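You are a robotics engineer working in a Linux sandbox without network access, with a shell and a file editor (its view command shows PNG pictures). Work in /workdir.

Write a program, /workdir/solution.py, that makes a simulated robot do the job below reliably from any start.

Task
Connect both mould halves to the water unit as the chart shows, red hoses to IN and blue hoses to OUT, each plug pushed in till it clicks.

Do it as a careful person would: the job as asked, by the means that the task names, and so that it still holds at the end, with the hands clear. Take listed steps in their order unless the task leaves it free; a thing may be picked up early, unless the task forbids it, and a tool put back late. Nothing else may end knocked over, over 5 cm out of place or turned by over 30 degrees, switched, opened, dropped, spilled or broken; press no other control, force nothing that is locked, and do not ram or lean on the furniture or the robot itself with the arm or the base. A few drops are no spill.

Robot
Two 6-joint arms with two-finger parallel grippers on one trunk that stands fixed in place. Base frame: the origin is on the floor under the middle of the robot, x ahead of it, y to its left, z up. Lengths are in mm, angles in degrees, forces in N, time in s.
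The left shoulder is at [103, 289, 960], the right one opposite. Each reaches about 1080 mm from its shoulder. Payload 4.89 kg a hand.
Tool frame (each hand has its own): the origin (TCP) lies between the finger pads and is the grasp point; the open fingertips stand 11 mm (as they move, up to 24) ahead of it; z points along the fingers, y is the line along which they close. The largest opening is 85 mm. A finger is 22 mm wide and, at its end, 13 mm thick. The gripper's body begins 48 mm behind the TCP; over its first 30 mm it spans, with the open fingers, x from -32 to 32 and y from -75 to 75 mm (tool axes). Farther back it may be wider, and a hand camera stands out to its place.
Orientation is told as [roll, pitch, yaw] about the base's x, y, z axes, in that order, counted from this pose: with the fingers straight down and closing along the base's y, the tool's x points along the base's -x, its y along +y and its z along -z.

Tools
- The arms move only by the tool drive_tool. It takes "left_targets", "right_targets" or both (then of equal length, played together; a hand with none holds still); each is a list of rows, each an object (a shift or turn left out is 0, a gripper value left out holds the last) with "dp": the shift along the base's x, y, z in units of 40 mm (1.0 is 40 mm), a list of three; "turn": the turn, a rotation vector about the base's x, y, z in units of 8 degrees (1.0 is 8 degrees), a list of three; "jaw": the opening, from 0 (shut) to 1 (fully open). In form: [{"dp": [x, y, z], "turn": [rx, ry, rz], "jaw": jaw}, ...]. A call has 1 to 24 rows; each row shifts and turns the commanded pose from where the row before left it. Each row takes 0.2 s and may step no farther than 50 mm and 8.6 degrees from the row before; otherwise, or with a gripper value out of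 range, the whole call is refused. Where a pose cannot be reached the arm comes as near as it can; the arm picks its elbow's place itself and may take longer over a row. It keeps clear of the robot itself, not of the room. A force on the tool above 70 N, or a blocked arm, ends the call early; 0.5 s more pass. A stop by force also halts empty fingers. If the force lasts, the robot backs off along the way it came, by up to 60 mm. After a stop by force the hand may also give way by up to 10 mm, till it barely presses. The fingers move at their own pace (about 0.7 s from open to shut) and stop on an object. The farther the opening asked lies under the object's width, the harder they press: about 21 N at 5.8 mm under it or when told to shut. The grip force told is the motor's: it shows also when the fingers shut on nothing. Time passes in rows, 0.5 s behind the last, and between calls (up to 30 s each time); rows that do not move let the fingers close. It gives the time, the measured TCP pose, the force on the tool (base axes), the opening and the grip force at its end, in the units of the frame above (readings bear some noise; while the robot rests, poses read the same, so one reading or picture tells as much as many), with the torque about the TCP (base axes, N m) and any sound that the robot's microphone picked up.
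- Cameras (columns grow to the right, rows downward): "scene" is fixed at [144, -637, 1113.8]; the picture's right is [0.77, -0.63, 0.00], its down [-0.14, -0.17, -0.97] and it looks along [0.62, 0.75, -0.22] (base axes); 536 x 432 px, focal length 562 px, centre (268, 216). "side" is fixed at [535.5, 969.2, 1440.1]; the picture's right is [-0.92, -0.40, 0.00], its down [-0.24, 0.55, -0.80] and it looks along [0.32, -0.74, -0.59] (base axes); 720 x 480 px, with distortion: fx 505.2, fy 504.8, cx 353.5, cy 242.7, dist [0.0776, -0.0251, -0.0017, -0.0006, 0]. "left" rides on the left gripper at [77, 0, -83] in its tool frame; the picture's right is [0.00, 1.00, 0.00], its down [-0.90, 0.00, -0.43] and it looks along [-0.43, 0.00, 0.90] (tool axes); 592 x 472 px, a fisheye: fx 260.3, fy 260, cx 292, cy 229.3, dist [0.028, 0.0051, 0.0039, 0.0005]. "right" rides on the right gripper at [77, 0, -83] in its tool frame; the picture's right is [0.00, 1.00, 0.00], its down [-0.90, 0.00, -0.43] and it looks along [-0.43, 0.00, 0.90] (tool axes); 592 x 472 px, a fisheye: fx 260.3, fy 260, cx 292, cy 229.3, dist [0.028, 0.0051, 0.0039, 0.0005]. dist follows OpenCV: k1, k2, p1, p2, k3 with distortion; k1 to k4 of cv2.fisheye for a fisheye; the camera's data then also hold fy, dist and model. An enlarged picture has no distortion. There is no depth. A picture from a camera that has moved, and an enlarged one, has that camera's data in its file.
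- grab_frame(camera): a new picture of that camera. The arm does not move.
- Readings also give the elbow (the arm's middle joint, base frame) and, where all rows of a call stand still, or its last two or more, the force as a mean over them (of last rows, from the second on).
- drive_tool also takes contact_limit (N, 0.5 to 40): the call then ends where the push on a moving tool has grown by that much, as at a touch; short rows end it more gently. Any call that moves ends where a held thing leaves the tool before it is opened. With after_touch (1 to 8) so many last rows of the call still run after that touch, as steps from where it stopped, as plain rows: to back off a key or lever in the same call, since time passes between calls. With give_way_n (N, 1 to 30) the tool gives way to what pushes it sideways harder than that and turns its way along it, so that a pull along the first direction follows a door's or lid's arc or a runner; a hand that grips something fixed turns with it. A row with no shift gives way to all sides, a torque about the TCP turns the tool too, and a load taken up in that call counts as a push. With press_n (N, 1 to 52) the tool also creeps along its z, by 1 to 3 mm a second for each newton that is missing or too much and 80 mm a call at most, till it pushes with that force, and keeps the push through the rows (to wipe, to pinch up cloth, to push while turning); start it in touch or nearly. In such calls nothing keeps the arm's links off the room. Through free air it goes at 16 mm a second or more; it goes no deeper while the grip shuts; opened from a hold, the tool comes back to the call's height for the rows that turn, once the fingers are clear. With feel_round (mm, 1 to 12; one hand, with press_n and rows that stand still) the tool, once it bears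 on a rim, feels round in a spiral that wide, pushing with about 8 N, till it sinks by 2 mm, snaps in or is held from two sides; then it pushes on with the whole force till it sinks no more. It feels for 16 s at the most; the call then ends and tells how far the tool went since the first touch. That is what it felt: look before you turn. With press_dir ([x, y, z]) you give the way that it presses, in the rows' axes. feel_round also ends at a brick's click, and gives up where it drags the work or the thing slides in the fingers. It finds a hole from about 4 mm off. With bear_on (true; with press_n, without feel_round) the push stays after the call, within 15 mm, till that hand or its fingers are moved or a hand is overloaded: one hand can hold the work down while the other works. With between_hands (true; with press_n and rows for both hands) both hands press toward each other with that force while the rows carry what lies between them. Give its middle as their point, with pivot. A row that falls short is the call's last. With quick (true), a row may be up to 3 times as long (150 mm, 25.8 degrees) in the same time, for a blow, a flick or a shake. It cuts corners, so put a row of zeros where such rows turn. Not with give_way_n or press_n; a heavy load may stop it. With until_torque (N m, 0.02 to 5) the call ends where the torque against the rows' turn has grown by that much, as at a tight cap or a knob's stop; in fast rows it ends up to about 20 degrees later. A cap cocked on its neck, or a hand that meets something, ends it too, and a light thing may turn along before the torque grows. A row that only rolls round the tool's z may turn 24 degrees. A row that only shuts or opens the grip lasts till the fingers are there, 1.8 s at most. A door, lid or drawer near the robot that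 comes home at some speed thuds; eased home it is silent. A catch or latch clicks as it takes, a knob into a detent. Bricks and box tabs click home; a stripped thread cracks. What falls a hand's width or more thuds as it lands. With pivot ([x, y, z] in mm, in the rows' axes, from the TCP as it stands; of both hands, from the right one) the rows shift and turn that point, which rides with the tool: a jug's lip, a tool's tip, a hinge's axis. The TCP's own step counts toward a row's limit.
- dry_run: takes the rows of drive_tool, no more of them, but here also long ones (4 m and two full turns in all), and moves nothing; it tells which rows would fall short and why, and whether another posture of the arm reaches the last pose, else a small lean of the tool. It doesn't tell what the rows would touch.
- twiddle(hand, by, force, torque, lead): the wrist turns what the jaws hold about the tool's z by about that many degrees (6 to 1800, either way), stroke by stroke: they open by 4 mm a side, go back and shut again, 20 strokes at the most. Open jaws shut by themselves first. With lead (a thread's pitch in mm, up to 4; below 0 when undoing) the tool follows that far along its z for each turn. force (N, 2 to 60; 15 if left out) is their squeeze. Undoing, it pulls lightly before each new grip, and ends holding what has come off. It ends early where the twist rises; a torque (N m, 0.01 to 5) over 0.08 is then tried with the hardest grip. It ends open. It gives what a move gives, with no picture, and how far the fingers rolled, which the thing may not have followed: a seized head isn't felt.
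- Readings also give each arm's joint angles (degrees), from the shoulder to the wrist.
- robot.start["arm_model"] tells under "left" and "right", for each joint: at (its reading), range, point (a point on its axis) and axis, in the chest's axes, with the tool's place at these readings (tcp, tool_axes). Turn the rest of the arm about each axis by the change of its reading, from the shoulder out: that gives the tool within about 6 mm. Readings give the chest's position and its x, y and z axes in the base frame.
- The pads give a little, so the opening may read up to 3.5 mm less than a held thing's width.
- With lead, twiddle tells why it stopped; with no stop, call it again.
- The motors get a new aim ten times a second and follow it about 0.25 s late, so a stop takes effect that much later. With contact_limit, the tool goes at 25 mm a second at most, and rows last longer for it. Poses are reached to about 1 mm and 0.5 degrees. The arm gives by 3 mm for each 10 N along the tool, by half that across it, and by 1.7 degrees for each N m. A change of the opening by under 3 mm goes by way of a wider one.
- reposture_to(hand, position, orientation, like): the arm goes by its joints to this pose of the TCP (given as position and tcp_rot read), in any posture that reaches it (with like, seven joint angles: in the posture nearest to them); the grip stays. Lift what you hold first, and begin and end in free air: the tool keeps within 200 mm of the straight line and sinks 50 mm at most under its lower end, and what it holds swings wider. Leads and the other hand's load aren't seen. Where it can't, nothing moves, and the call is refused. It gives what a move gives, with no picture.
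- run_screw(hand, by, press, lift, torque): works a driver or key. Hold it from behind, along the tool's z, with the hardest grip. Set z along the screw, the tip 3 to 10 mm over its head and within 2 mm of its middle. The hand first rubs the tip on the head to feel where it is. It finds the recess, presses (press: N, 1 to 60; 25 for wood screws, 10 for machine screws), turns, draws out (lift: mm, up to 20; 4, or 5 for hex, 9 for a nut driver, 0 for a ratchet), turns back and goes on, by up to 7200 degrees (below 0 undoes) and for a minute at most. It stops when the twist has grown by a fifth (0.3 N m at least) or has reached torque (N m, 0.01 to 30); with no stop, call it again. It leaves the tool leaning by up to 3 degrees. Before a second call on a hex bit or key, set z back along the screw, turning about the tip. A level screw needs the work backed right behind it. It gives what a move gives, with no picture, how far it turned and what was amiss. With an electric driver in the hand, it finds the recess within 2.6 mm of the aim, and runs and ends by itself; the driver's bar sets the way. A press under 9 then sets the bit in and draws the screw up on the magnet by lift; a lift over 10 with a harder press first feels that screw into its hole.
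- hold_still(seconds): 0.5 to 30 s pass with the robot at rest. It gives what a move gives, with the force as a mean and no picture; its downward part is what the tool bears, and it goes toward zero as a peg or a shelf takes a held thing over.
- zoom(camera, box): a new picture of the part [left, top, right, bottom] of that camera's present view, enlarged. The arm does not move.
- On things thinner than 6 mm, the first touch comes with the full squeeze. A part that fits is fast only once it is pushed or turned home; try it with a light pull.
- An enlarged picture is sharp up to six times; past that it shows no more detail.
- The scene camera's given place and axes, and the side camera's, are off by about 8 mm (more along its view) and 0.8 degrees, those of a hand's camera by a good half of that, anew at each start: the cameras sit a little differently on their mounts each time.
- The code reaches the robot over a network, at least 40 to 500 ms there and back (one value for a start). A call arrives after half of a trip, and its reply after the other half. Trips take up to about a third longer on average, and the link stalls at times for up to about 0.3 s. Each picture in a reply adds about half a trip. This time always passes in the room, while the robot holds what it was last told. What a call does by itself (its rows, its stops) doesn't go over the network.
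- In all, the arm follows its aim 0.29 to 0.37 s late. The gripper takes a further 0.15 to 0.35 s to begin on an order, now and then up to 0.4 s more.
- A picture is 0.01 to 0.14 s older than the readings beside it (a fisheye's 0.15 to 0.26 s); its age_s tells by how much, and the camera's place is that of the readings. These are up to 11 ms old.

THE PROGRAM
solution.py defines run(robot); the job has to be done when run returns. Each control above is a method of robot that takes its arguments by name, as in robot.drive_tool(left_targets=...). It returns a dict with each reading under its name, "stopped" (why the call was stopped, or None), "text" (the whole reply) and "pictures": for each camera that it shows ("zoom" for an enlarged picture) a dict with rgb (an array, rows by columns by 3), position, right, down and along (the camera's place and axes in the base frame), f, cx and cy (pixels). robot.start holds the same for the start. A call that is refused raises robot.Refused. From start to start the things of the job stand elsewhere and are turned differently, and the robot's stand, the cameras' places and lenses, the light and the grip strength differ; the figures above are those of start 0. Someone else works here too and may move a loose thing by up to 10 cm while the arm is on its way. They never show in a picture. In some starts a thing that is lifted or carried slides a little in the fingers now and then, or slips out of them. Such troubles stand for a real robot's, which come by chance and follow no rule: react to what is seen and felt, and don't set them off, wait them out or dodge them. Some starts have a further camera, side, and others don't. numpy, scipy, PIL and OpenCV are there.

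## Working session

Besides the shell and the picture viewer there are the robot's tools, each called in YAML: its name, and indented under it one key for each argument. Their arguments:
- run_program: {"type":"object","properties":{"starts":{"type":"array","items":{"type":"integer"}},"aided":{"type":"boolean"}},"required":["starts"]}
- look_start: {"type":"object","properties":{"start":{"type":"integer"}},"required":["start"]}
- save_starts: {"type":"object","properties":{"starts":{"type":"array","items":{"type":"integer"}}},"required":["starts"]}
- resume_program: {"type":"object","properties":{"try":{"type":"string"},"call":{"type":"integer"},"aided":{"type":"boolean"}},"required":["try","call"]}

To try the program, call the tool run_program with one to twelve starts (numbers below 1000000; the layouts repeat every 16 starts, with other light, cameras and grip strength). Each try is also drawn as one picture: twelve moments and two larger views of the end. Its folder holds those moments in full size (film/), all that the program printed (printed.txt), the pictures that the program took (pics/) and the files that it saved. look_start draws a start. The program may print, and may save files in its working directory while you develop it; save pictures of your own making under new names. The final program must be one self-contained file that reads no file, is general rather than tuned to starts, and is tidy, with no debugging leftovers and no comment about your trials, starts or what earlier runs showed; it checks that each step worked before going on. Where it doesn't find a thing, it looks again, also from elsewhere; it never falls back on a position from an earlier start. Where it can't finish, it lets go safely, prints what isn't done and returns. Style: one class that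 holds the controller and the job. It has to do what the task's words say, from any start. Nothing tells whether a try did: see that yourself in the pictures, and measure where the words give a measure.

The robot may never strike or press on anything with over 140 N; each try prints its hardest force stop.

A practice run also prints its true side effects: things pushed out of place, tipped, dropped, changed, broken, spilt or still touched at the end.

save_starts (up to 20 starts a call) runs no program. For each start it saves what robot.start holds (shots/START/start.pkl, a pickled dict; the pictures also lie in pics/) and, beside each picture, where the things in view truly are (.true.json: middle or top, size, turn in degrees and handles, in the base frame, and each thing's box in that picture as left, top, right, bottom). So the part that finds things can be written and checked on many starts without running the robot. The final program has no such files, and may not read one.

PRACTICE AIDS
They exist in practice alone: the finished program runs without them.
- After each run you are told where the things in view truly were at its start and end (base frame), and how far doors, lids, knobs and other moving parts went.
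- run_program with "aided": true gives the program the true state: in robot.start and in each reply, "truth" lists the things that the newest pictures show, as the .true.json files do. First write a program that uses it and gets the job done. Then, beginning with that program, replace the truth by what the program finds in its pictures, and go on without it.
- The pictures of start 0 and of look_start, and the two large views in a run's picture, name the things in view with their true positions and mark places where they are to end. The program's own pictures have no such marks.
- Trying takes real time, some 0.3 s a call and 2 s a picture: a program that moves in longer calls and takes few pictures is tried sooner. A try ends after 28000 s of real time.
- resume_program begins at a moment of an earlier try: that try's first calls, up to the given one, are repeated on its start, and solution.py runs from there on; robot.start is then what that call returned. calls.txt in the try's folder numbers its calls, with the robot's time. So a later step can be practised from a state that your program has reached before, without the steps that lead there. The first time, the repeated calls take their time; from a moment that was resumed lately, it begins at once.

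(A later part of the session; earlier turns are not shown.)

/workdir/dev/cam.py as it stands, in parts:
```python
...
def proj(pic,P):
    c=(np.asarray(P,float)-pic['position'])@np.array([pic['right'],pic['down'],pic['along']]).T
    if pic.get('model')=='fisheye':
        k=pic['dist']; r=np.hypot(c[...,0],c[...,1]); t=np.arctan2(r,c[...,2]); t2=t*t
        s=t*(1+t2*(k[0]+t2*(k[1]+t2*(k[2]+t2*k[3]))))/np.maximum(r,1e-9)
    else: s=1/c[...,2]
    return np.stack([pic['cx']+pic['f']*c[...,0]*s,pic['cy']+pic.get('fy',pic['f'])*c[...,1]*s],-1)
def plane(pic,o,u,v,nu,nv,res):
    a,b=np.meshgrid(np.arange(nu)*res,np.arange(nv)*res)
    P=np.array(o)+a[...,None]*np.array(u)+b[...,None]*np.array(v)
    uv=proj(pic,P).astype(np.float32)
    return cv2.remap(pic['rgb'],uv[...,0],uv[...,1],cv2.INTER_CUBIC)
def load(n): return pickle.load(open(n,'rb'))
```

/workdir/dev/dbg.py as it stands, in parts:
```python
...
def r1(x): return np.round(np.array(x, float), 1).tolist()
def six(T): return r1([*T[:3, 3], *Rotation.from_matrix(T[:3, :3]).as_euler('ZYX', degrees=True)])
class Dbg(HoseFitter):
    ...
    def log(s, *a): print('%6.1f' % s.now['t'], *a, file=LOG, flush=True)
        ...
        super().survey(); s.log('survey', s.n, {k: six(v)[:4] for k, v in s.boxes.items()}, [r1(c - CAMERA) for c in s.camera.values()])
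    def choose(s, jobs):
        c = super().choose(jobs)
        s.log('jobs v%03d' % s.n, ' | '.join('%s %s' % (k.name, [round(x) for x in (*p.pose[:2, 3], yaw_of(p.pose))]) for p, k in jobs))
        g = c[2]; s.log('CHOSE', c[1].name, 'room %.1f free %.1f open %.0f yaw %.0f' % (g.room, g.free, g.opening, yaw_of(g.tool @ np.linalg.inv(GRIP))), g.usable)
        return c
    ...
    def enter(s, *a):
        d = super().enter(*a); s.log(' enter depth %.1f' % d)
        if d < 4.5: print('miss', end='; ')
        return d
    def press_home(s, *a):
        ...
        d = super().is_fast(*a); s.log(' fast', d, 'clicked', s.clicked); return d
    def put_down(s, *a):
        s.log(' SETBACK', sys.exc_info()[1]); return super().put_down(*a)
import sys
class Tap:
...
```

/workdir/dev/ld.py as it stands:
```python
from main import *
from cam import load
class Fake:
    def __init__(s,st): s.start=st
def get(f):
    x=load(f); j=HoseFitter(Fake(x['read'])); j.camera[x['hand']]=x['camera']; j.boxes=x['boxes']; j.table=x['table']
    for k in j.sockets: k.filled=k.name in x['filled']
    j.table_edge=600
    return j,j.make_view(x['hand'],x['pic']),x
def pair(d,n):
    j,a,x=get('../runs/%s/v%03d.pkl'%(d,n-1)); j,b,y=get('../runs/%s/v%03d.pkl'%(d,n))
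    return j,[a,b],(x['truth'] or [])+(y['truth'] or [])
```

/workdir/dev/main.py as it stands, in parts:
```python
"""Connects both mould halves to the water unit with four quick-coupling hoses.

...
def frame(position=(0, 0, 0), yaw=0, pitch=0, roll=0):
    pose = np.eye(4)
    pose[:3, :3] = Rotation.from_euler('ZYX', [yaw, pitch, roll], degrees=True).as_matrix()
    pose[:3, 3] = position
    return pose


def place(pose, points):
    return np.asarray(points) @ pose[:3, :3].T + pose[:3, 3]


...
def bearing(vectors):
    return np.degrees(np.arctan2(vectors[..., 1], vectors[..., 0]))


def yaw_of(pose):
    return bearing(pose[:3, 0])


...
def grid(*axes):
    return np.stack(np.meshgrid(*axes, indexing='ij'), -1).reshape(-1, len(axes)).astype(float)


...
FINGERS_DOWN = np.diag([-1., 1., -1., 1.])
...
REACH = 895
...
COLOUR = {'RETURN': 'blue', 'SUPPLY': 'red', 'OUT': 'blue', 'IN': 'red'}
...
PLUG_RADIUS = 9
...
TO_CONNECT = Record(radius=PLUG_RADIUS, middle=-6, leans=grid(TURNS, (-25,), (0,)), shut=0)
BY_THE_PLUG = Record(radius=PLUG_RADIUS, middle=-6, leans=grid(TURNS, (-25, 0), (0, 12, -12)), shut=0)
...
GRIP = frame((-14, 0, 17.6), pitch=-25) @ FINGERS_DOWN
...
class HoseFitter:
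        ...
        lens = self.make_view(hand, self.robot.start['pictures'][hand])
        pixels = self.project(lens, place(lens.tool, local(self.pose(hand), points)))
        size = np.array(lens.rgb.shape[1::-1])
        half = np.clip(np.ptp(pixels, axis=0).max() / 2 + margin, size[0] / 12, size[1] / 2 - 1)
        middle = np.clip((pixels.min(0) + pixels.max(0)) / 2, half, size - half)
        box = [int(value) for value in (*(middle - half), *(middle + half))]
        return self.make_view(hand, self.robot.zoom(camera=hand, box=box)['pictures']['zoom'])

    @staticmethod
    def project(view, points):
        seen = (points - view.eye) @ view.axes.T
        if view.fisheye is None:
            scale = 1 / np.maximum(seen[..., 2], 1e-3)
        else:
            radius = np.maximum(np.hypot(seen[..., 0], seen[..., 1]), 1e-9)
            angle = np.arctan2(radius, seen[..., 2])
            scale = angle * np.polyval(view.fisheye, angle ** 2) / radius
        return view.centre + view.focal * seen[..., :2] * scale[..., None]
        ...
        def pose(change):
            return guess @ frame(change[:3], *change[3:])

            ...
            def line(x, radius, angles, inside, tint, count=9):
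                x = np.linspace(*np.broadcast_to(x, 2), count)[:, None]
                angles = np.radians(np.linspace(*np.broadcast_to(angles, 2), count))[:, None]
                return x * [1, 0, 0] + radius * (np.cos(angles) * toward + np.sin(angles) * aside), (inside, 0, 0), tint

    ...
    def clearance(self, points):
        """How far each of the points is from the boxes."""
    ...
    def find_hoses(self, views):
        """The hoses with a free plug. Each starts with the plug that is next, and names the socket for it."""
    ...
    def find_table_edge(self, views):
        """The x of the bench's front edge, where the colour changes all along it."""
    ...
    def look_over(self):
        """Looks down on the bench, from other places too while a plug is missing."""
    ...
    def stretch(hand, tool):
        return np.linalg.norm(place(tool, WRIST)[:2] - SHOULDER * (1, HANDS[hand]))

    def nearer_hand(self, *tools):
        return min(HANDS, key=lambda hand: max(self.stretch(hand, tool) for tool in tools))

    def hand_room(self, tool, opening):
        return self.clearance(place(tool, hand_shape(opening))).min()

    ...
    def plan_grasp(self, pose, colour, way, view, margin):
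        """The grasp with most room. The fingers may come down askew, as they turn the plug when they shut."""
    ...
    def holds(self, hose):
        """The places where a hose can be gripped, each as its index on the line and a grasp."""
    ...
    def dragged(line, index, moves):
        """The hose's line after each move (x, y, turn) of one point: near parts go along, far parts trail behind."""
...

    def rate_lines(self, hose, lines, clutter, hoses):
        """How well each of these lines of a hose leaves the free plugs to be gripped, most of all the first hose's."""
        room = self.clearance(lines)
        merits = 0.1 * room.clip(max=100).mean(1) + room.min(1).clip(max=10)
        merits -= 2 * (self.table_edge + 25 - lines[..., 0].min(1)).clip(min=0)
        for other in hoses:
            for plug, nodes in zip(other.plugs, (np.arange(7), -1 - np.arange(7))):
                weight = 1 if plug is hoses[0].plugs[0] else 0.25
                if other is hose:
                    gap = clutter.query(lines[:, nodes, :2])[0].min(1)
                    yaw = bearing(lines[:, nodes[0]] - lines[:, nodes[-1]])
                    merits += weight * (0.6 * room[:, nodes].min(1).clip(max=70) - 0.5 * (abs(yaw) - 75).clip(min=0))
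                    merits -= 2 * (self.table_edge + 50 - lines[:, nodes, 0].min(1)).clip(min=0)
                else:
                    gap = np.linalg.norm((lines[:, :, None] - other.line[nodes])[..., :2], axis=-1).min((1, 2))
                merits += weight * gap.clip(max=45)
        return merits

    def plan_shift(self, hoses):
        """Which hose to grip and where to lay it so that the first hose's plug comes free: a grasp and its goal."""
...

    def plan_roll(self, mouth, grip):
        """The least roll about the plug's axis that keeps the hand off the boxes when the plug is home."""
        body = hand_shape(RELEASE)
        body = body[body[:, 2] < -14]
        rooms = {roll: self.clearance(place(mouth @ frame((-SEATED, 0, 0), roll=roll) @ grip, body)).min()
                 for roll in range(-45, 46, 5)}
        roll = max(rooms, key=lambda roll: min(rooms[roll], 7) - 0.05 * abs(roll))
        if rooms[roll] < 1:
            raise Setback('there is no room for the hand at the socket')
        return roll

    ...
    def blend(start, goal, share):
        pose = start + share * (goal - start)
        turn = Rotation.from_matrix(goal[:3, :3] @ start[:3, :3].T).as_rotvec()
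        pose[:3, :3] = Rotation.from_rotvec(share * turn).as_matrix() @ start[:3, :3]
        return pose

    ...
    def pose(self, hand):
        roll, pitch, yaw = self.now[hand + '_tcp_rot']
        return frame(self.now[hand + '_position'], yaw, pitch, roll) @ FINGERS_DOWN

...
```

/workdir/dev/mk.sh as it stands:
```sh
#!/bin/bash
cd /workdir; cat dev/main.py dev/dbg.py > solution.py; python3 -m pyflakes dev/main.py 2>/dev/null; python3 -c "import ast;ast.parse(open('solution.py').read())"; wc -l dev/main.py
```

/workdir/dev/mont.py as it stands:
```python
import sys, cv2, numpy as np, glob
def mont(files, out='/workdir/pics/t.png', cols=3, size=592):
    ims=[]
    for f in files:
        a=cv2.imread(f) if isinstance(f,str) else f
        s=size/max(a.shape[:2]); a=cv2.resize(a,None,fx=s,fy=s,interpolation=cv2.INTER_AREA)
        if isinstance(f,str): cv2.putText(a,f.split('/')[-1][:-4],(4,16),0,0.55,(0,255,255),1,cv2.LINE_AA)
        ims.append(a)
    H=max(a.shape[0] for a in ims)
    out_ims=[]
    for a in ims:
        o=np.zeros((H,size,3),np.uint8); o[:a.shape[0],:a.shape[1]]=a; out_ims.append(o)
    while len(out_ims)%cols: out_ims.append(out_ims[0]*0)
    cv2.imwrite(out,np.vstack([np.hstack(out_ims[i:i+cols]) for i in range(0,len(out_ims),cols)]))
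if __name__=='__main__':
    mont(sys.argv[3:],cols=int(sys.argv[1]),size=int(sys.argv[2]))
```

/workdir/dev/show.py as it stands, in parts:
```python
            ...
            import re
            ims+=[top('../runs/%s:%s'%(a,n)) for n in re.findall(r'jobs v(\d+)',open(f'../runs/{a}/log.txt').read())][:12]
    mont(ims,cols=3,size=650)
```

```bash
cd /workdir/dev; cat > t7.py <<'E'
import re,sys,time,glob,os
from ld import *
from cam import plane
from mont import mont
def draw(j,views,d,n,hoses,plan):
    yc=j.boxes['water unit'][1,3]; o=[]
    for k,v in zip((n-1,n),views):
        p=dict(load('../runs/%s/v%03d.pkl'%(d,k))['pic']); p['position']=v.eye
        o.append(plane(p,[960,yc+520,747],[0,-1,0],[-1,0,0],650,250,1.6))
    im=np.hstack([o[0][:,:325],o[1][:,325:]])[...,::-1].copy()
    px=lambda P:np.round(np.stack([(yc+520-P[...,1])/1.6,(960-P[...,0])/1.6],-1)).astype(np.int32)
    cv2.putText(im,'%s:%d %s'%(d[4:],n,hoses[0].socket.name),(4,16),0,0.55,(0,255,255),1)
    cv2.circle(im,tuple(px(hoses[0].plugs[0].pose[:3,3]).tolist()),20,(0,255,255),1)
    if plan:
        hand,g,m=plan
        for T,c in ((g.tool,(0,255,0)),(m@g.tool,(255,0,255))):
            for sgn in (1,-1):
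                cv2.polylines(im,[px(place(T,[(x,sgn*(g.opening/2+y),20) for x,y in((-11,0),(11,0),(11,13),(-11,13))]))],True,c,1)
        h=min(hoses,key=lambda h:np.linalg.norm(h.line-g.spot[:3,3],axis=1).min()+100*(h.colour!=g.colour))
        i=np.linalg.norm(h.line-g.spot[:3,3],axis=1).argmin()
        mv=place(m,g.spot[:3,3])-g.spot[:3,3]; mv[2]=yaw_of(m)
        cv2.polylines(im,[px(j.dragged(h.line,i,mv[None])[0])],False,(255,0,255),1)
    return im
if __name__=='__main__':
  ims=[]
  for d in sys.argv[1:]:
    ns=[int(n) for n in re.findall(r'jobs v(\d+)',open('../runs/%s/log.txt'%d).read())][:11]
    out=[]
    for n in ns:
        j,views,truth=pair(d,n); e=j.find_table_edge(views); j.table_edge=e
        hoses=j.find_hoses(views)
        seen=sum(p.score>0 for h in hoses for p in h.plugs); free=sum(not s.filled for s in j.sockets)
        if not hoses: out.append('%d:none'%n); continue
        hoses.sort(key=lambda hose: (hose.loose, -hose.line[:, 0].mean()))
        p=hoses[0].plugs[0]; g=j.plan_grasp(p.pose,hoses[0].colour,TO_CONNECT,p.view,1)
        tag='%d:e%d %d/%d %s'%(n,e,seen,free,hoses[0].socket.name)
        if not(g.usable and p.score):
            t=time.time(); plan=j.plan_shift(hoses); tag+=' SHIFT%s %.1fs'%('' if plan else ' none',time.time()-t)
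            ims.append(draw(j,views,d,n,hoses,plan))
        out.append(tag)
    print(d,' | '.join(out),flush=True)
  import pickle; pickle.dump(ims,open('/tmp/ims.pkl','wb'))
  mont(ims[:18],cols=3,size=650)
E
time python3 t7.py 013_start{0,1,3,4,5,6,7,8,10,13,14,15}
```

```text
013_start0 6:e602 8/8 RETURN B | 9:e600 8/8 RETURN B | 15:e600 7/7 OUT B | 19:e600 6/6 RETURN A | 25:e600 5/5 OUT A | 29:e600 4/4 SUPPLY B | 33:e600 3/3 IN A | 38:e602 2/2 SUPPLY B | 43:e600 1/1 IN B
013_start1 6:e599 8/8 RETURN A | 11:e599 7/7 OUT A | 15:e599 6/6 RETURN B | 21:e599 5/5 IN A | 25:e599 4/4 RETURN B | 30:e599 3/3 OUT B | 36:e599 2/2 SUPPLY B | 39:e599 2/2 SUPPLY B | 42:e599 2/2 SUPPLY B | 47:e599 1/1 SUPPLY B | 52:e599 1/1 SUPPLY B SHIFT 0.9s
013_start3 6:e601 8/8 RETURN A | 10:e601 7/7 IN A | 17:e601 6/6 OUT A SHIFT 4.8s | 21:e601 5/5 OUT A SHIFT 4.4s | 28:e601 4/4 OUT A SHIFT 3.5s | 31:e601 4/4 OUT A SHIFT 3.4s | 34:e603 4/4 OUT B SHIFT 3.0s | 37:e603 4/4 OUT B | 41:e601 3/3 OUT A SHIFT 2.3s | 44:e601 3/3 OUT A SHIFT 2.5s | 47:e603 3/3 OUT A SHIFT 3.3s
013_start4 6:e603 8/8 RETURN A SHIFT 7.5s | 10:e603 7/7 OUT B | 15:e603 6/6 RETURN A SHIFT 4.9s | 19:e603 5/5 IN A | 23:e603 4/4 RETURN A SHIFT 2.3s | 28:e603 3/3 IN B | 32:e603 2/2 RETURN A SHIFT 0.8s
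013_start5 6:e600 8/8 RETURN B SHIFT 7.8s | 10:e598 7/7 OUT A | 15:e598 6/6 RETURN B SHIFT 5.1s | 19:e598 5/5 IN A | 24:e598 4/4 RETURN B SHIFT 2.5s | 30:e598 3/3 IN B | 35:e598 2/2 RETURN B SHIFT 0.8s | 40:e598 1/1 RETURN B SHIFT 0.6s | 43:e598 1/1 RETURN B | 46:e600 1/1 RETURN B | 49:e598 1/1 RETURN B
013_start6 6:e597 8/8 RETURN B | 10:e597 7/7 OUT A | 14:e597 6/6 RETURN B | 18:e597 5/5 IN A | 22:e597 4/4 RETURN B | 26:e597 3/3 IN B | 31:e595 2/2 OUT B SHIFT 1.2s | 34:e597 2/2 OUT B SHIFT 1.1s | 37:e597 2/2 OUT B SHIFT 1.1s | 40:e597 2/2 OUT B SHIFT 1.6s | 46:e599 1/1 OUT B
013_start7 6:e599 8/8 RETURN A | 10:e601 7/7 OUT B SHIFT 5.9s | 15:e599 6/6 OUT B SHIFT 5.8s | 20:e599 5/5 OUT B SHIFT 4.6s | 24:e601 4/4 OUT B | 29:e597 3/3 IN A | 34:e599 2/2 SUPPLY B SHIFT 1.3s | 38:e599 1/1 SUPPLY B SHIFT 0.6s | 41:e599 1/1 SUPPLY B
013_start8 6:e601 8/8 RETURN A | 11:e599 7/7 OUT B | 18:e601 6/6 RETURN A | 22:e599 5/5 IN A | 27:e599 4/4 RETURN A | 30:e601 4/4 RETURN A | 33:e601 4/4 RETURN A | 39:e599 3/3 OUT A | 43:e601 2/2 SUPPLY B | 48:e599 1/1 SUPPLY B | 51:e601 1/1 SUPPLY B
013_start10 6:e601 8/8 RETURN A | 11:e603 7/7 OUT A | 15:e601 6/6 RETURN B | 20:e601 5/5 OUT B | 25:e601 4/4 SUPPLY B | 30:e601 3/3 IN B | 34:e601 2/2 SUPPLY A | 39:e601 1/1 IN A
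013_start13 6:e597 8/8 SUPPLY B | 11:e599 7/7 OUT A | 15:e597 6/6 SUPPLY B | 21:e599 5/5 OUT B | 25:e597 4/4 OUT B | 30:e597 3/3 OUT B | 36:e597 2/2 IN B SHIFT 0.9s | 39:e597 2/2 IN B SHIFT 1.0s | 42:e597 2/2 IN B SHIFT 1.3s | 45:e597 2/2 OUT B SHIFT 1.3s | 48:e597 2/2 OUT B SHIFT 1.0s
013_start14 6:e602 8/8 RETURN B | 10:e600 7/7 IN A | 14:e602 6/6 OUT A SHIFT 4.5s | 19:e600 5/5 OUT A SHIFT 4.2s | 24:e602 4/4 OUT B SHIFT 2.6s | 27:e602 4/4 OUT B | 32:e602 3/3 OUT A SHIFT 2.5s | 37:e602 2/2 OUT A SHIFT 1.5s | 40:e602 2/2 OUT A SHIFT 1.4s | 43:e600 2/2 OUT A | 47:e602 1/1 OUT A
013_start15 6:e600 8/8 RETURN B | 10:e598 7/7 OUT B | 14:e600 6/6 RETURN A | 22:e598 5/5 IN B | 29:e598 4/4 OUT A | 33:e598 3/3 IN B | 37:e600 2/2 SUPPLY A SHIFT 1.2s | 42:e598 1/1 SUPPLY A SHIFT 0.5s | 45:e598 1/1 SUPPLY A SHIFT 0.7s
real	7m1.818s
user	6m41.731s
sys	0m12.697s
```

View /workdir/pics/t.png

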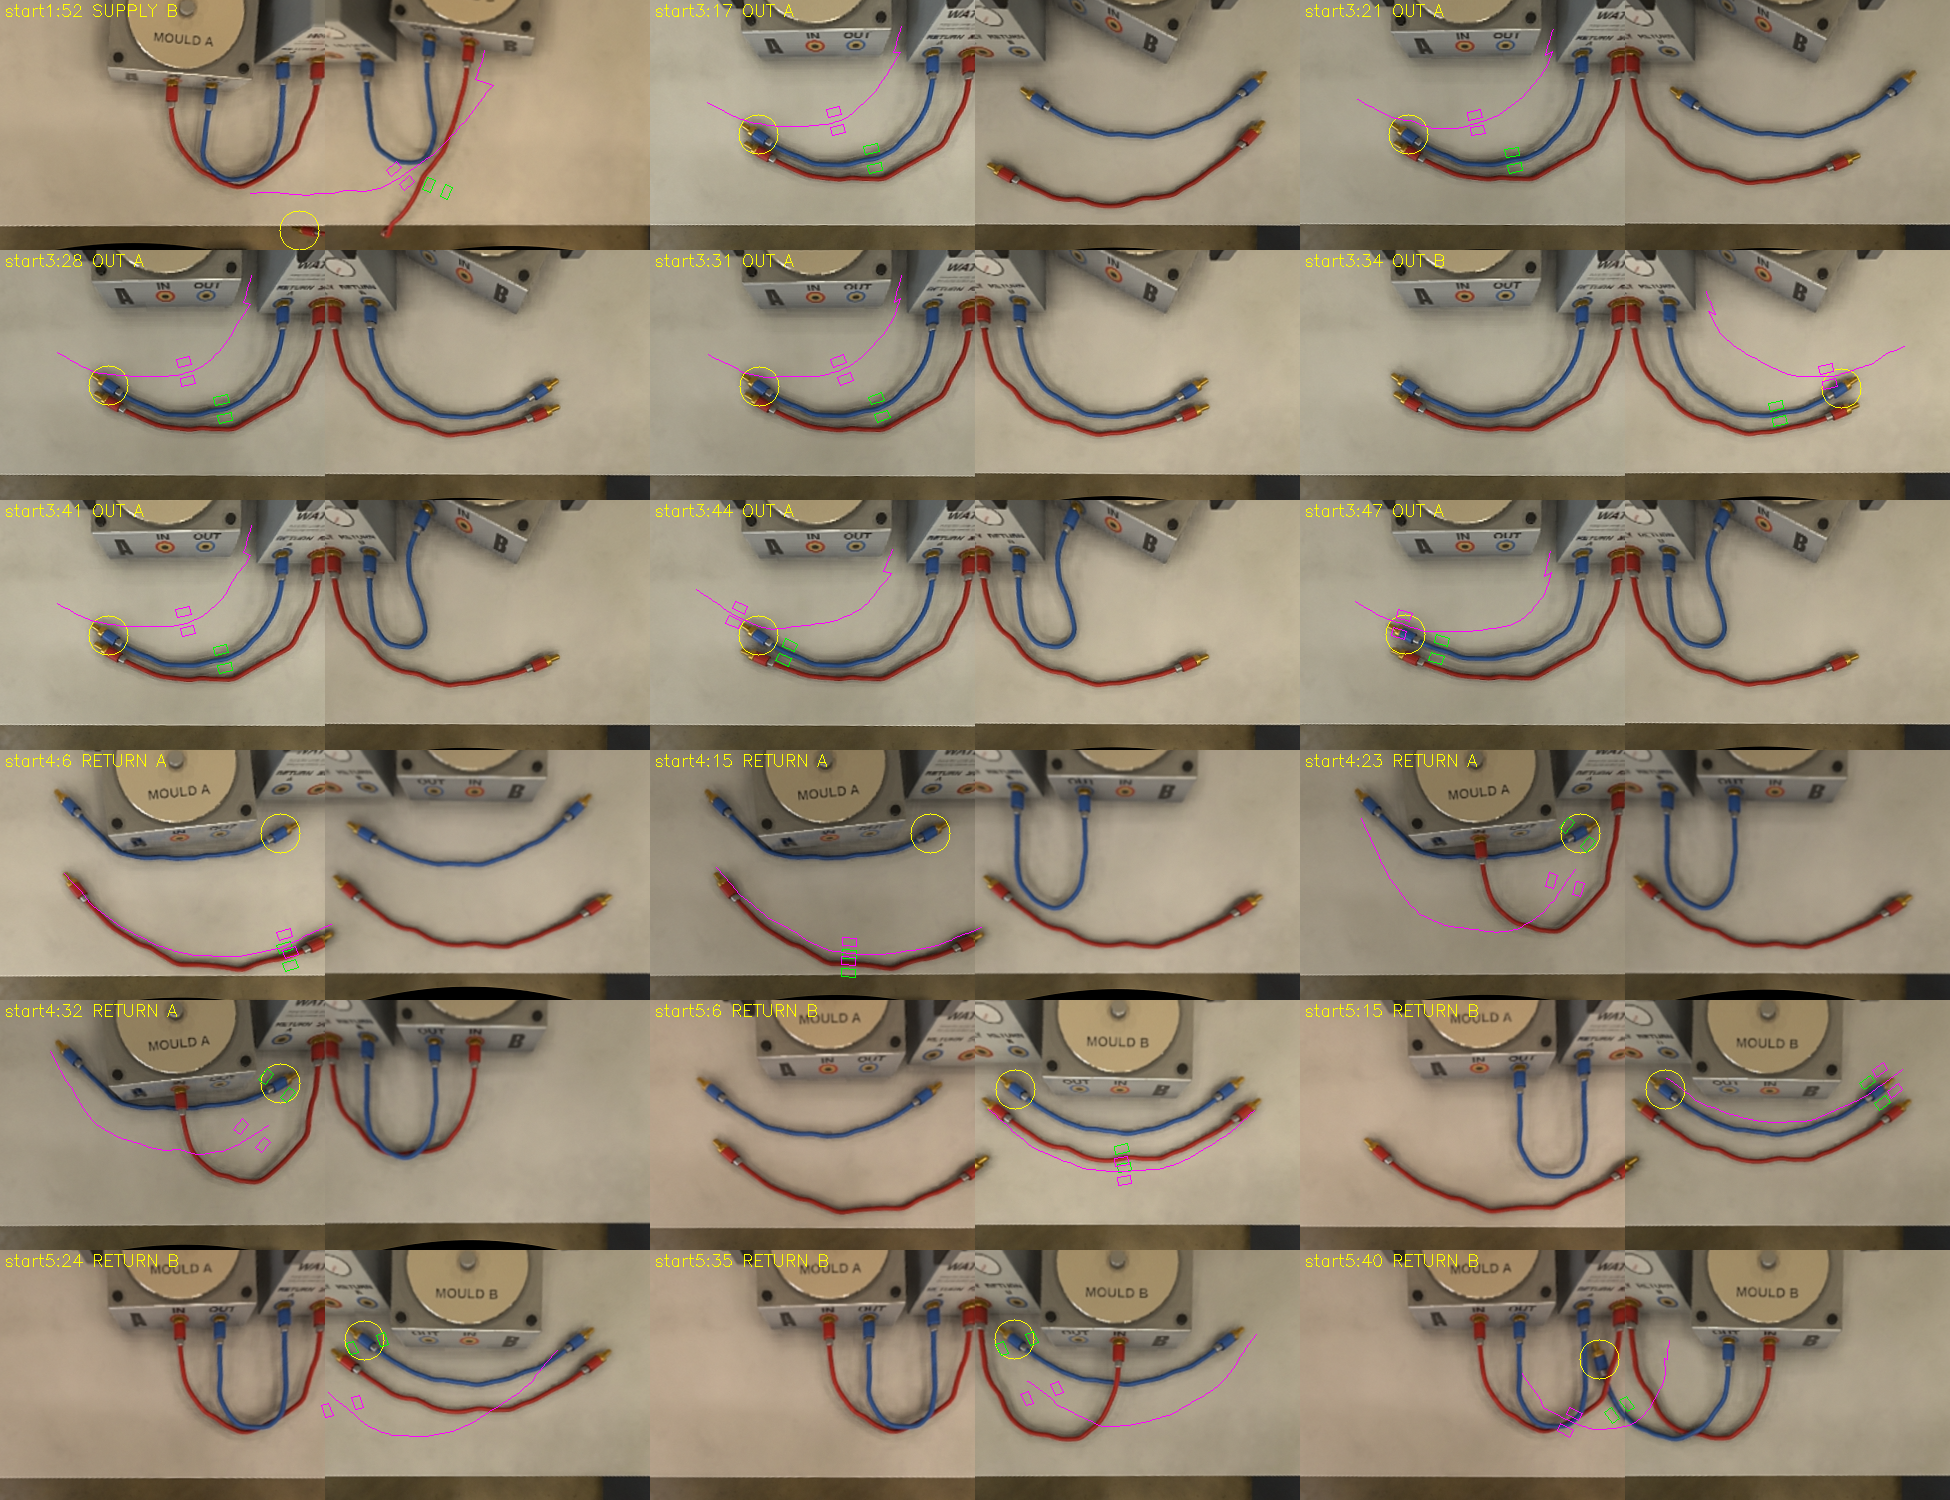

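```bash
cd /workdir; cat > /tmp/ed.py <<'E'
class Ed:
    def __init__(e,f='/workdir/dev/main.py'): e.f=f; e.s=open(f).read()
    def between(e,a,b,new):
        i=e.s.index(a); j=e.s.index(b,i); e.s=e.s[:i]+new+e.s[j:]
    def rep(e,a,b):
        assert e.s.count(a)==1,(a,e.s.count(a)); e.s=e.s.replace(a,b)
    def save(e): open(e.f,'w').write(e.s)
E
cp /tmp/ed.py dev/ed.py; cat > /tmp/edit2.py <<'E'
from ed import Ed
e=Ed()
e.between("    def rate_lines(","    def plan_roll(",'''    def moves(self, hose, index):
        """Moves (x, y, turn) for a point of a hose, the first of them none. A plugged-in hose can only swing."""
        if hose.loose:
            return np.vstack([(0, 0, 0), grid(np.arange(-100, 101, 20), np.arange(-100, 101, 20), (-20, 0, 20))])
        arm = hose.line[index] - hose.line[(index + len(hose.line) - 8) // 2]
        return np.array([(*(place(frame(yaw=turn), arm) - arm)[:2], turn) for turn in (0, *range(-55, 56, 10))])

    def hindrance(self, hose, lines, clutter, other, end):
        """How hemmed in the plug at that end of the other hose is, for each of these lines of the hose."""
        nodes = np.arange(7) if end == 0 else -1 - np.arange(7)
        if other is not hose:
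            gaps = np.linalg.norm((lines[:, :, None] - other.line[nodes])[..., :2], axis=-1).min((1, 2))
            return (60 - gaps).clip(min=0) ** 2 / 40
        plugs = lines[:, nodes]
        lacks = [50 - clutter.query(plugs[..., :2])[0].min(1), 70 - self.clearance(plugs).min(1),
                 2 * (self.table_edge + 55 - plugs[..., 0].min(1)), abs(bearing(plugs[:, 0] - plugs[:, -1])) - 70]
        if not hose.loose:
            # Bent back nearer to the boxes than this, it would spring forward again.
            lacks.append(2 * (plugs[:, 3, 0] - hose.line[-1, 0] + 135))
        return np.sum(np.clip(lacks, 0, None) ** 2, 0) / 40

    def shifts(self, hose, hoses):
        """The best ways to lay this hose elsewhere for the sake of the first hose's plug, each with its gain."""
        line = np.vstack([hose.line, (hose.line[1:] + hose.line[:-1]) / 2])
        clutter = cKDTree(self.clutter(hose.view, hose.colour, line, PLUG_RADIUS))
        for index, grasp in self.holds(hose):
            moves = self.moves(hose, index)
            lines = self.dragged(hose.line, index, moves)
            wanted, *others = [self.hindrance(hose, lines, clutter, other, end)
                               for other in hoses for end in range(len(other.plugs))]
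            part = lines if hose.loose else lines[:, :index + 1]
            harm = 0.2 * sum(others) + 2 * (10 - self.clearance(part).min(1)).clip(min=0)
            harm += 2 * (self.table_edge + 25 - part[..., 0].min(1)).clip(min=0)
            harm += 0.5 * (30 - clutter.query(lines[:, index, :2])[0]).clip(min=0)
            gains = wanted[0] - wanted - (harm - harm[0]).clip(min=-5) - 0.05 * np.linalg.norm(moves, axis=1)
            used = sum(np.linalg.norm(grasp.spot[:3, 3] - spot) < 15 for spot in self.used_holds)
            for i in np.argsort(-gains)[:12]:
                if gains[i] > 0 and wanted[0] - wanted[i] > 2:
                    yield gains[i] + 0.5 * grasp.merit - 10 * used, grasp, moves[i]

    def plan_shift(self, hoses):
        """Which hose to grip and where to lay it so that the first hose's plug comes free: hand, grasp and motion."""
        near = [hose for hose in hoses if cKDTree(hose.line).query(hoses[0].line[:7])[0].min() < 60]
        options = [option for hose in near for option in self.shifts(hose, hoses)]
        for _, grasp, (x, y, turn) in sorted(options, key=lambda option: -option[0]):
            centre = grasp.spot[:3, 3]
            motion = frame(centre + (x, y, 0), turn) @ frame(-centre)
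            path = [self.blend(grasp.tool, motion @ grasp.tool, share) for share in np.linspace(0, 1, 8)]
            hand = self.nearer_hand(*path)
            if all(self.hand_room(tool, grasp.opening) > 1 and self.stretch(hand, tool) < REACH for tool in path):
                return hand, grasp, motion
        return None

''')
e.rep("    def moves(self, hose, index):","    @staticmethod\n    def moves(hose, index):")
e.save()
E
cd /tmp && python3 edit2.py; cd /workdir/dev; python3 - <<'E'
s=open('t7.py').read()
s=s.replace("        hoses=j.find_hoses(views)\n","""        import pickle; cf='/tmp/h_%s_%d.pkl'%(d,n)
        if os.path.exists(cf):
            hoses=pickle.load(open(cf,'rb'))
        else:
            hoses=j.find_hoses(views); pickle.dump(hoses,open(cf,'wb'))
""").replace("""    ns=[int(n) for n in re.findall(r'jobs v(\\d+)',open('../runs/%s/log.txt'%d).read())][:11]
""","""    d,_,sel=d.partition(':')
    ns=[int(n) for n in sel.split(',')] if sel else [int(n) for n in re.findall(r'jobs v(\\d+)',open('../runs/%s/log.txt'%d).read())][:11]
""").replace("if not(g.usable and p.score):","if sel or not(g.usable and p.score):")
open('t7.py','w').write(s)
E
time python3 t7.py 013_start1:36,47,52 013_start3:17,41 013_start4:6,23 013_start5:6,15,40 013_start6:31 013_start7:10,34 013_start8:27 013_start13:36 013_start14:14 013_start15:37,42
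```

```text
013_start1 36:e599 2/2 SUPPLY B SHIFT 1.1s | 47:e599 1/1 SUPPLY B SHIFT 0.6s | 52:e599 1/1 SUPPLY B SHIFT 0.5s
013_start3 17:e601 6/6 OUT A SHIFT 0.9s | 41:e601 3/3 OUT A SHIFT 1.2s
013_start4 6:e603 8/8 RETURN A SHIFT 0.8s | 23:e603 4/4 RETURN A SHIFT 0.8s
013_start5 6:e600 8/8 RETURN B SHIFT 3.3s | 15:e598 6/6 RETURN B SHIFT 2.6s | 40:e598 1/1 RETURN B SHIFT 0.3s
013_start6 31:e595 2/2 OUT B SHIFT 0.9s
013_start7 10:e601 7/7 OUT B SHIFT 2.4s | 34:e599 2/2 SUPPLY B SHIFT 1.2s
013_start8 27:e599 4/4 RETURN A SHIFT 1.1s
013_start13 36:e597 2/2 IN B SHIFT 0.8s
013_start14 14:e602 6/6 OUT A SHIFT 1.0s
013_start15 37:e600 2/2 SUPPLY A SHIFT 1.5s | 42:e598 1/1 SUPPLY A SHIFT 0.5s
real	1m14.470s
user	1m1.990s
sys	0m9.504s
```

View /workdir/pics/t.png

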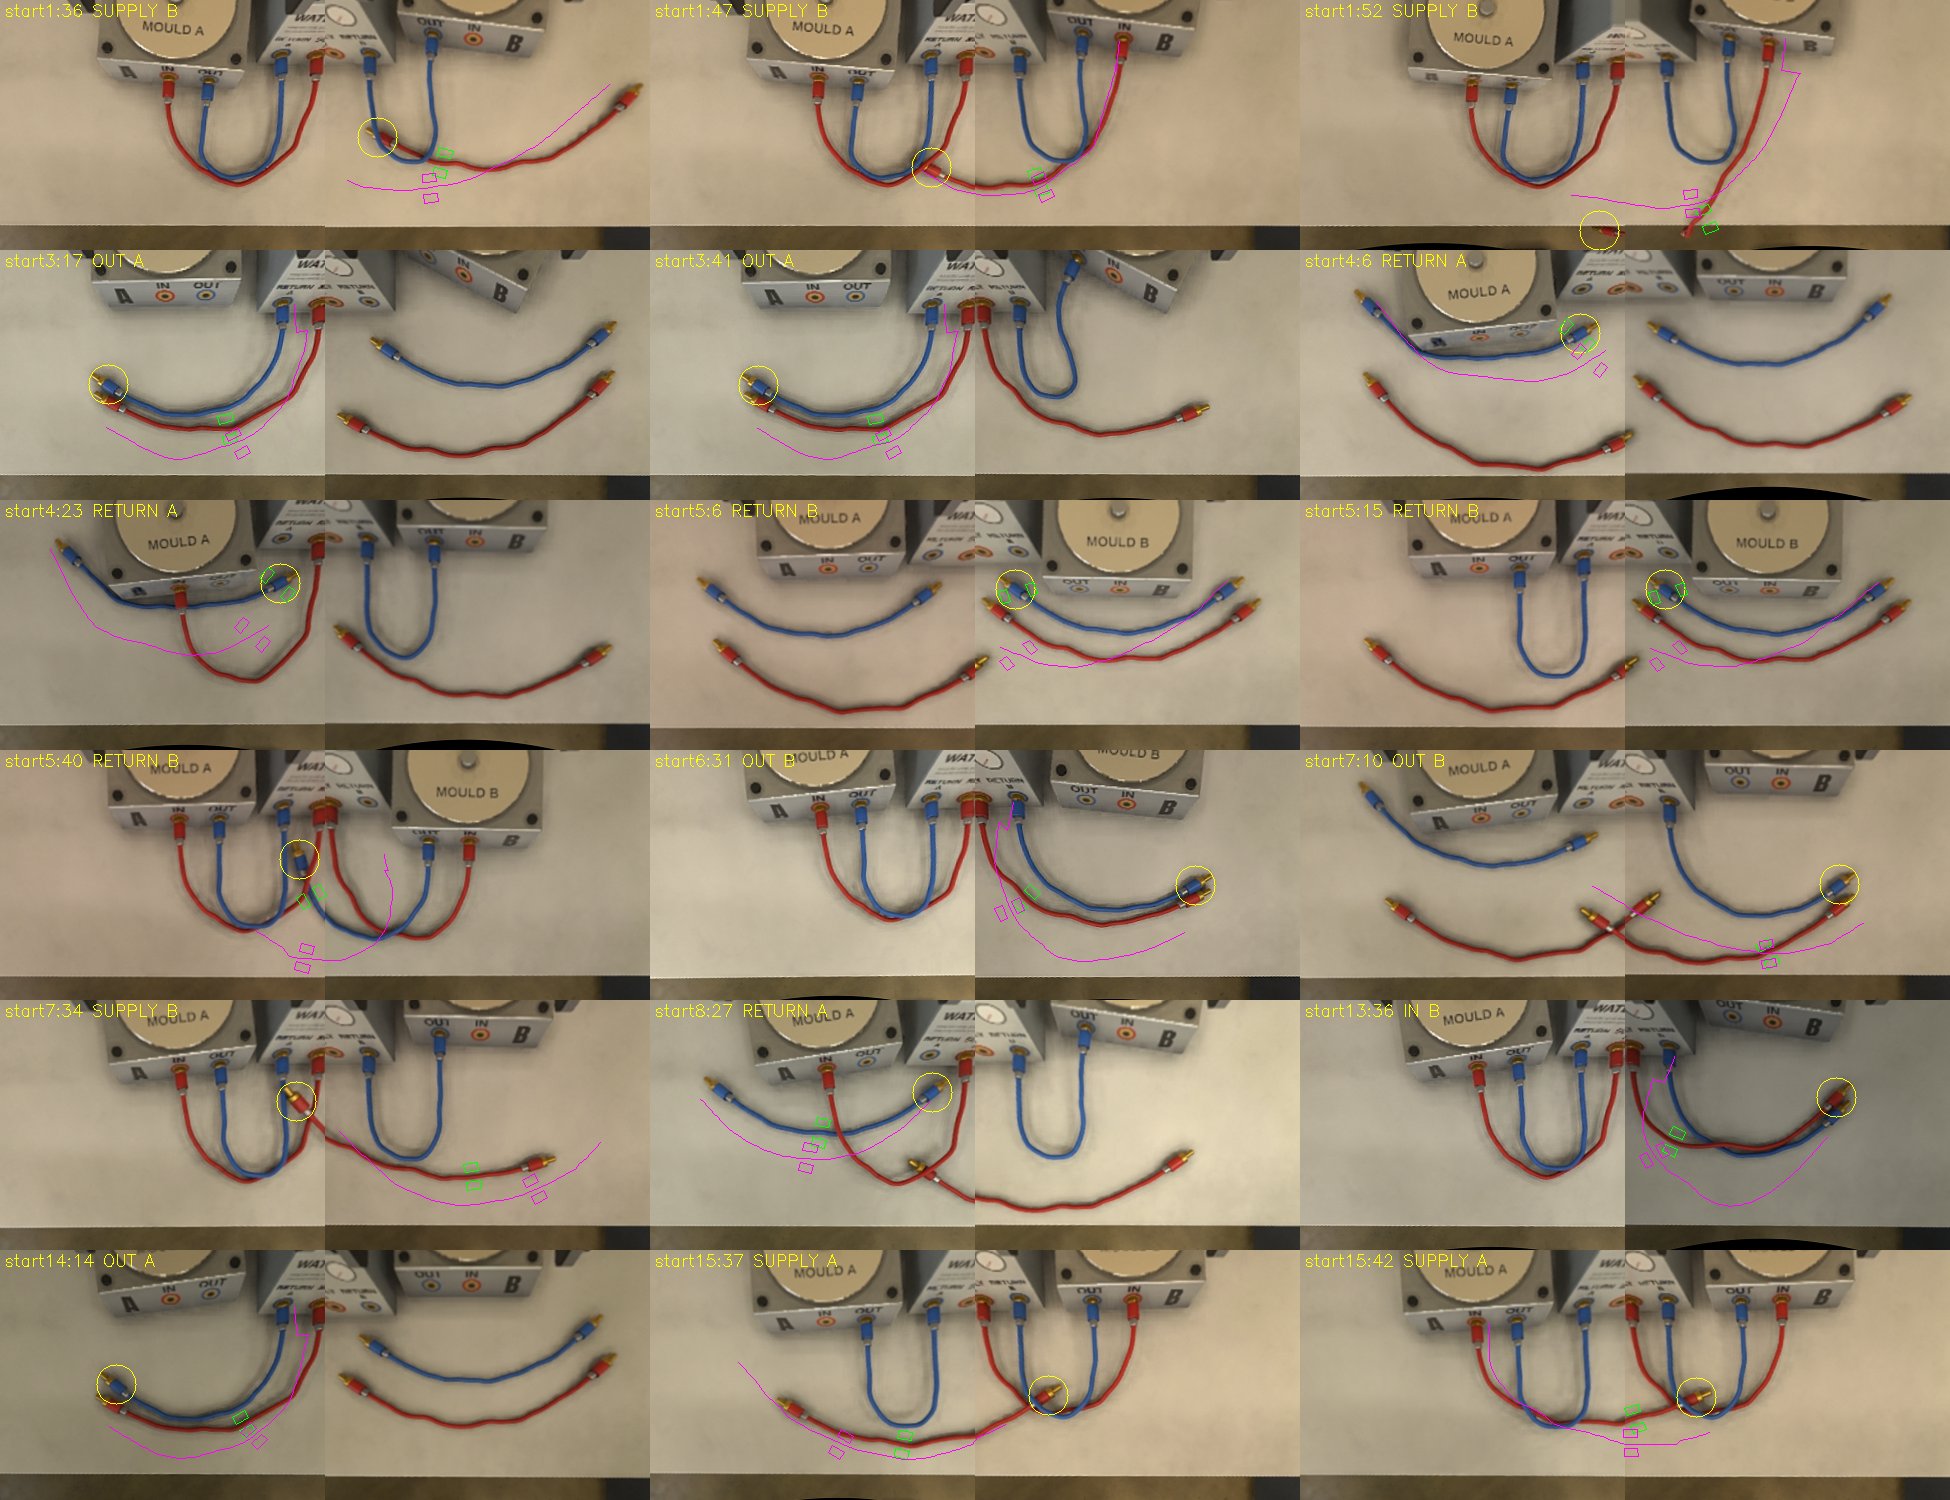

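```bash
cd /workdir; cat > /tmp/edit3.py <<'E'
from ed import Ed
e=Ed()
e.rep('''                    yield gains[i] + 0.5 * grasp.merit - 10 * used, grasp, moves[i]''','''                    yield gains[i] + 0.5 * grasp.merit - 10 * used - 0.03 * far, grasp, moves[i]''')
e.rep('''            for i in np.argsort(-gains)[:12]:''','''            far = np.linalg.norm(grasp.spot[:3, 3] - hoses[0].line[3])
            for i in np.argsort(-gains)[:12]:''')
e.save()
e=Ed('/workdir/dev/dbg.py')
e.between("    def choose(","    def plan_roll(",'''    def look_over(s):
        hoses = super().look_over()
        s.log('jobs v%03d' % s.n, ' | '.join('%s %s' % (h.socket.name, [[round(x) for x in (*p.pose[:2, 3], yaw_of(p.pose), 100 * p.score)] for p in h.plugs]) for h in hoses))
        return hoses
    def say(s, g): return 'way %s at %s yaw %.0f lean %s open %.0f room %.1f merit %.1f %s' % ('C' if g.way is TO_CONNECT else 'P' if g.way is BY_THE_PLUG else 'H', r1(g.spot[:2, 3]), yaw_of(g.spot), six(g.tool @ FINGERS_DOWN)[4:], g.opening, s.hand_room(g.tool, g.opening), g.merit, g.usable)
    def pick(s, hand, g):
        s.log('CHOSE', hand, g.colour, s.say(g)); return super().pick(hand, g)
    def plan_grasp(s, pose, colour, way, view, margin):
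        g = super().plan_grasp(pose, colour, way, view, margin)
        if margin == 0: s.log(' regrasp', 'v%03d' % s.n, s.say(g))
        return g
    def connect(s, hand, socket):
        s.log(' connect', socket.name); return super().connect(hand, socket)
    def shift(s, hand, g, m):
        s.log(' SHIFT', r1(place(m, g.spot[:3, 3]) - g.spot[:3, 3]), r1(yaw_of(m))); print('shift', end='; '); return super().shift(hand, g, m)
    def attempt(s, hoses):
        try: super().attempt(hoses)
        except Exception as e:
            s.log(' SETBACK', repr(e)); raise
''')
e.between("    def put_down(","import sys","")
e.rep("        if d < 4.5: print('miss', end='; ')\n","")
e.save()
E
cd /tmp && python3 edit3.py; cd /workdir/dev; cat > t8.py <<'E'
import re,glob
from ld import *
import ast
n=bad=0
for d in sorted(glob.glob('../runs/013_*')):
    L=open(d+'/log.txt').read().splitlines(); colour=None
    for i,l in enumerate(L):
        m=re.search(r'CHOSE (\w+)',l)
        if m: colour=COLOUR[m[1]]
        m=re.search(r'hover v(\d+) q (\S+) .* at (\[.*?\])',l)
        if m and float(m[2])>0.55:
            j,v,x=get('%s/v%s.pkl'%(d,m[1])); a=ast.literal_eval(m[3]); pose=frame(a[:3],a[3],a[4] if abs(a[4])>4.6 else 0)
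            g=j.plan_grasp(pose,colour,TO_CONNECT,v,0); was='no room' not in L[i+1]; n+=1
            if g.usable!=was or g.usable and g.merit<18: print(d[-7:],m[1],'was',was,'now',g.usable,'merit %.1f room %.1f'%(g.merit,j.hand_room(g.tool,g.opening)))
            if n==1: print(np.round(np.linalg.inv(g.spot)@g.tool,2), np.round(frame((6,0,0))@GRIP,2))
print(n)
E
python3 t8.py; cd ..; dev/mk.sh
```

```text
[[-0.91 -0.    0.42 -8.18]
 [ 0.    1.    0.    0.  ]
 [-0.42  0.   -0.91 17.55]
 [ 0.    0.    0.    1.  ]] [[-0.91  0.    0.42 -8.  ]
 [ 0.    1.    0.    0.  ]
 [-0.42  0.   -0.91 17.6 ]
 [ 0.    0.    0.    1.  ]]
_start0 010 was True now True merit 15.5 room 13.1
_start1 007 was True now True merit 14.3 room 1.1
start15 046 was True now False merit 13.3 room 185.9
_start4 024 was True now True merit 12.2 room 79.0
_start5 036 was True now True merit 16.6 room 2.1
_start6 041 was True now True merit 14.2 room 77.4
_start7 025 was True now True merit 15.8 room 124.0
_start8 012 was True now False merit 14.0 room 81.7
_start8 028 was True now False merit 14.0 room 120.9
_start8 031 was True now False merit 14.0 room 118.3
105
969 dev/main.py
```

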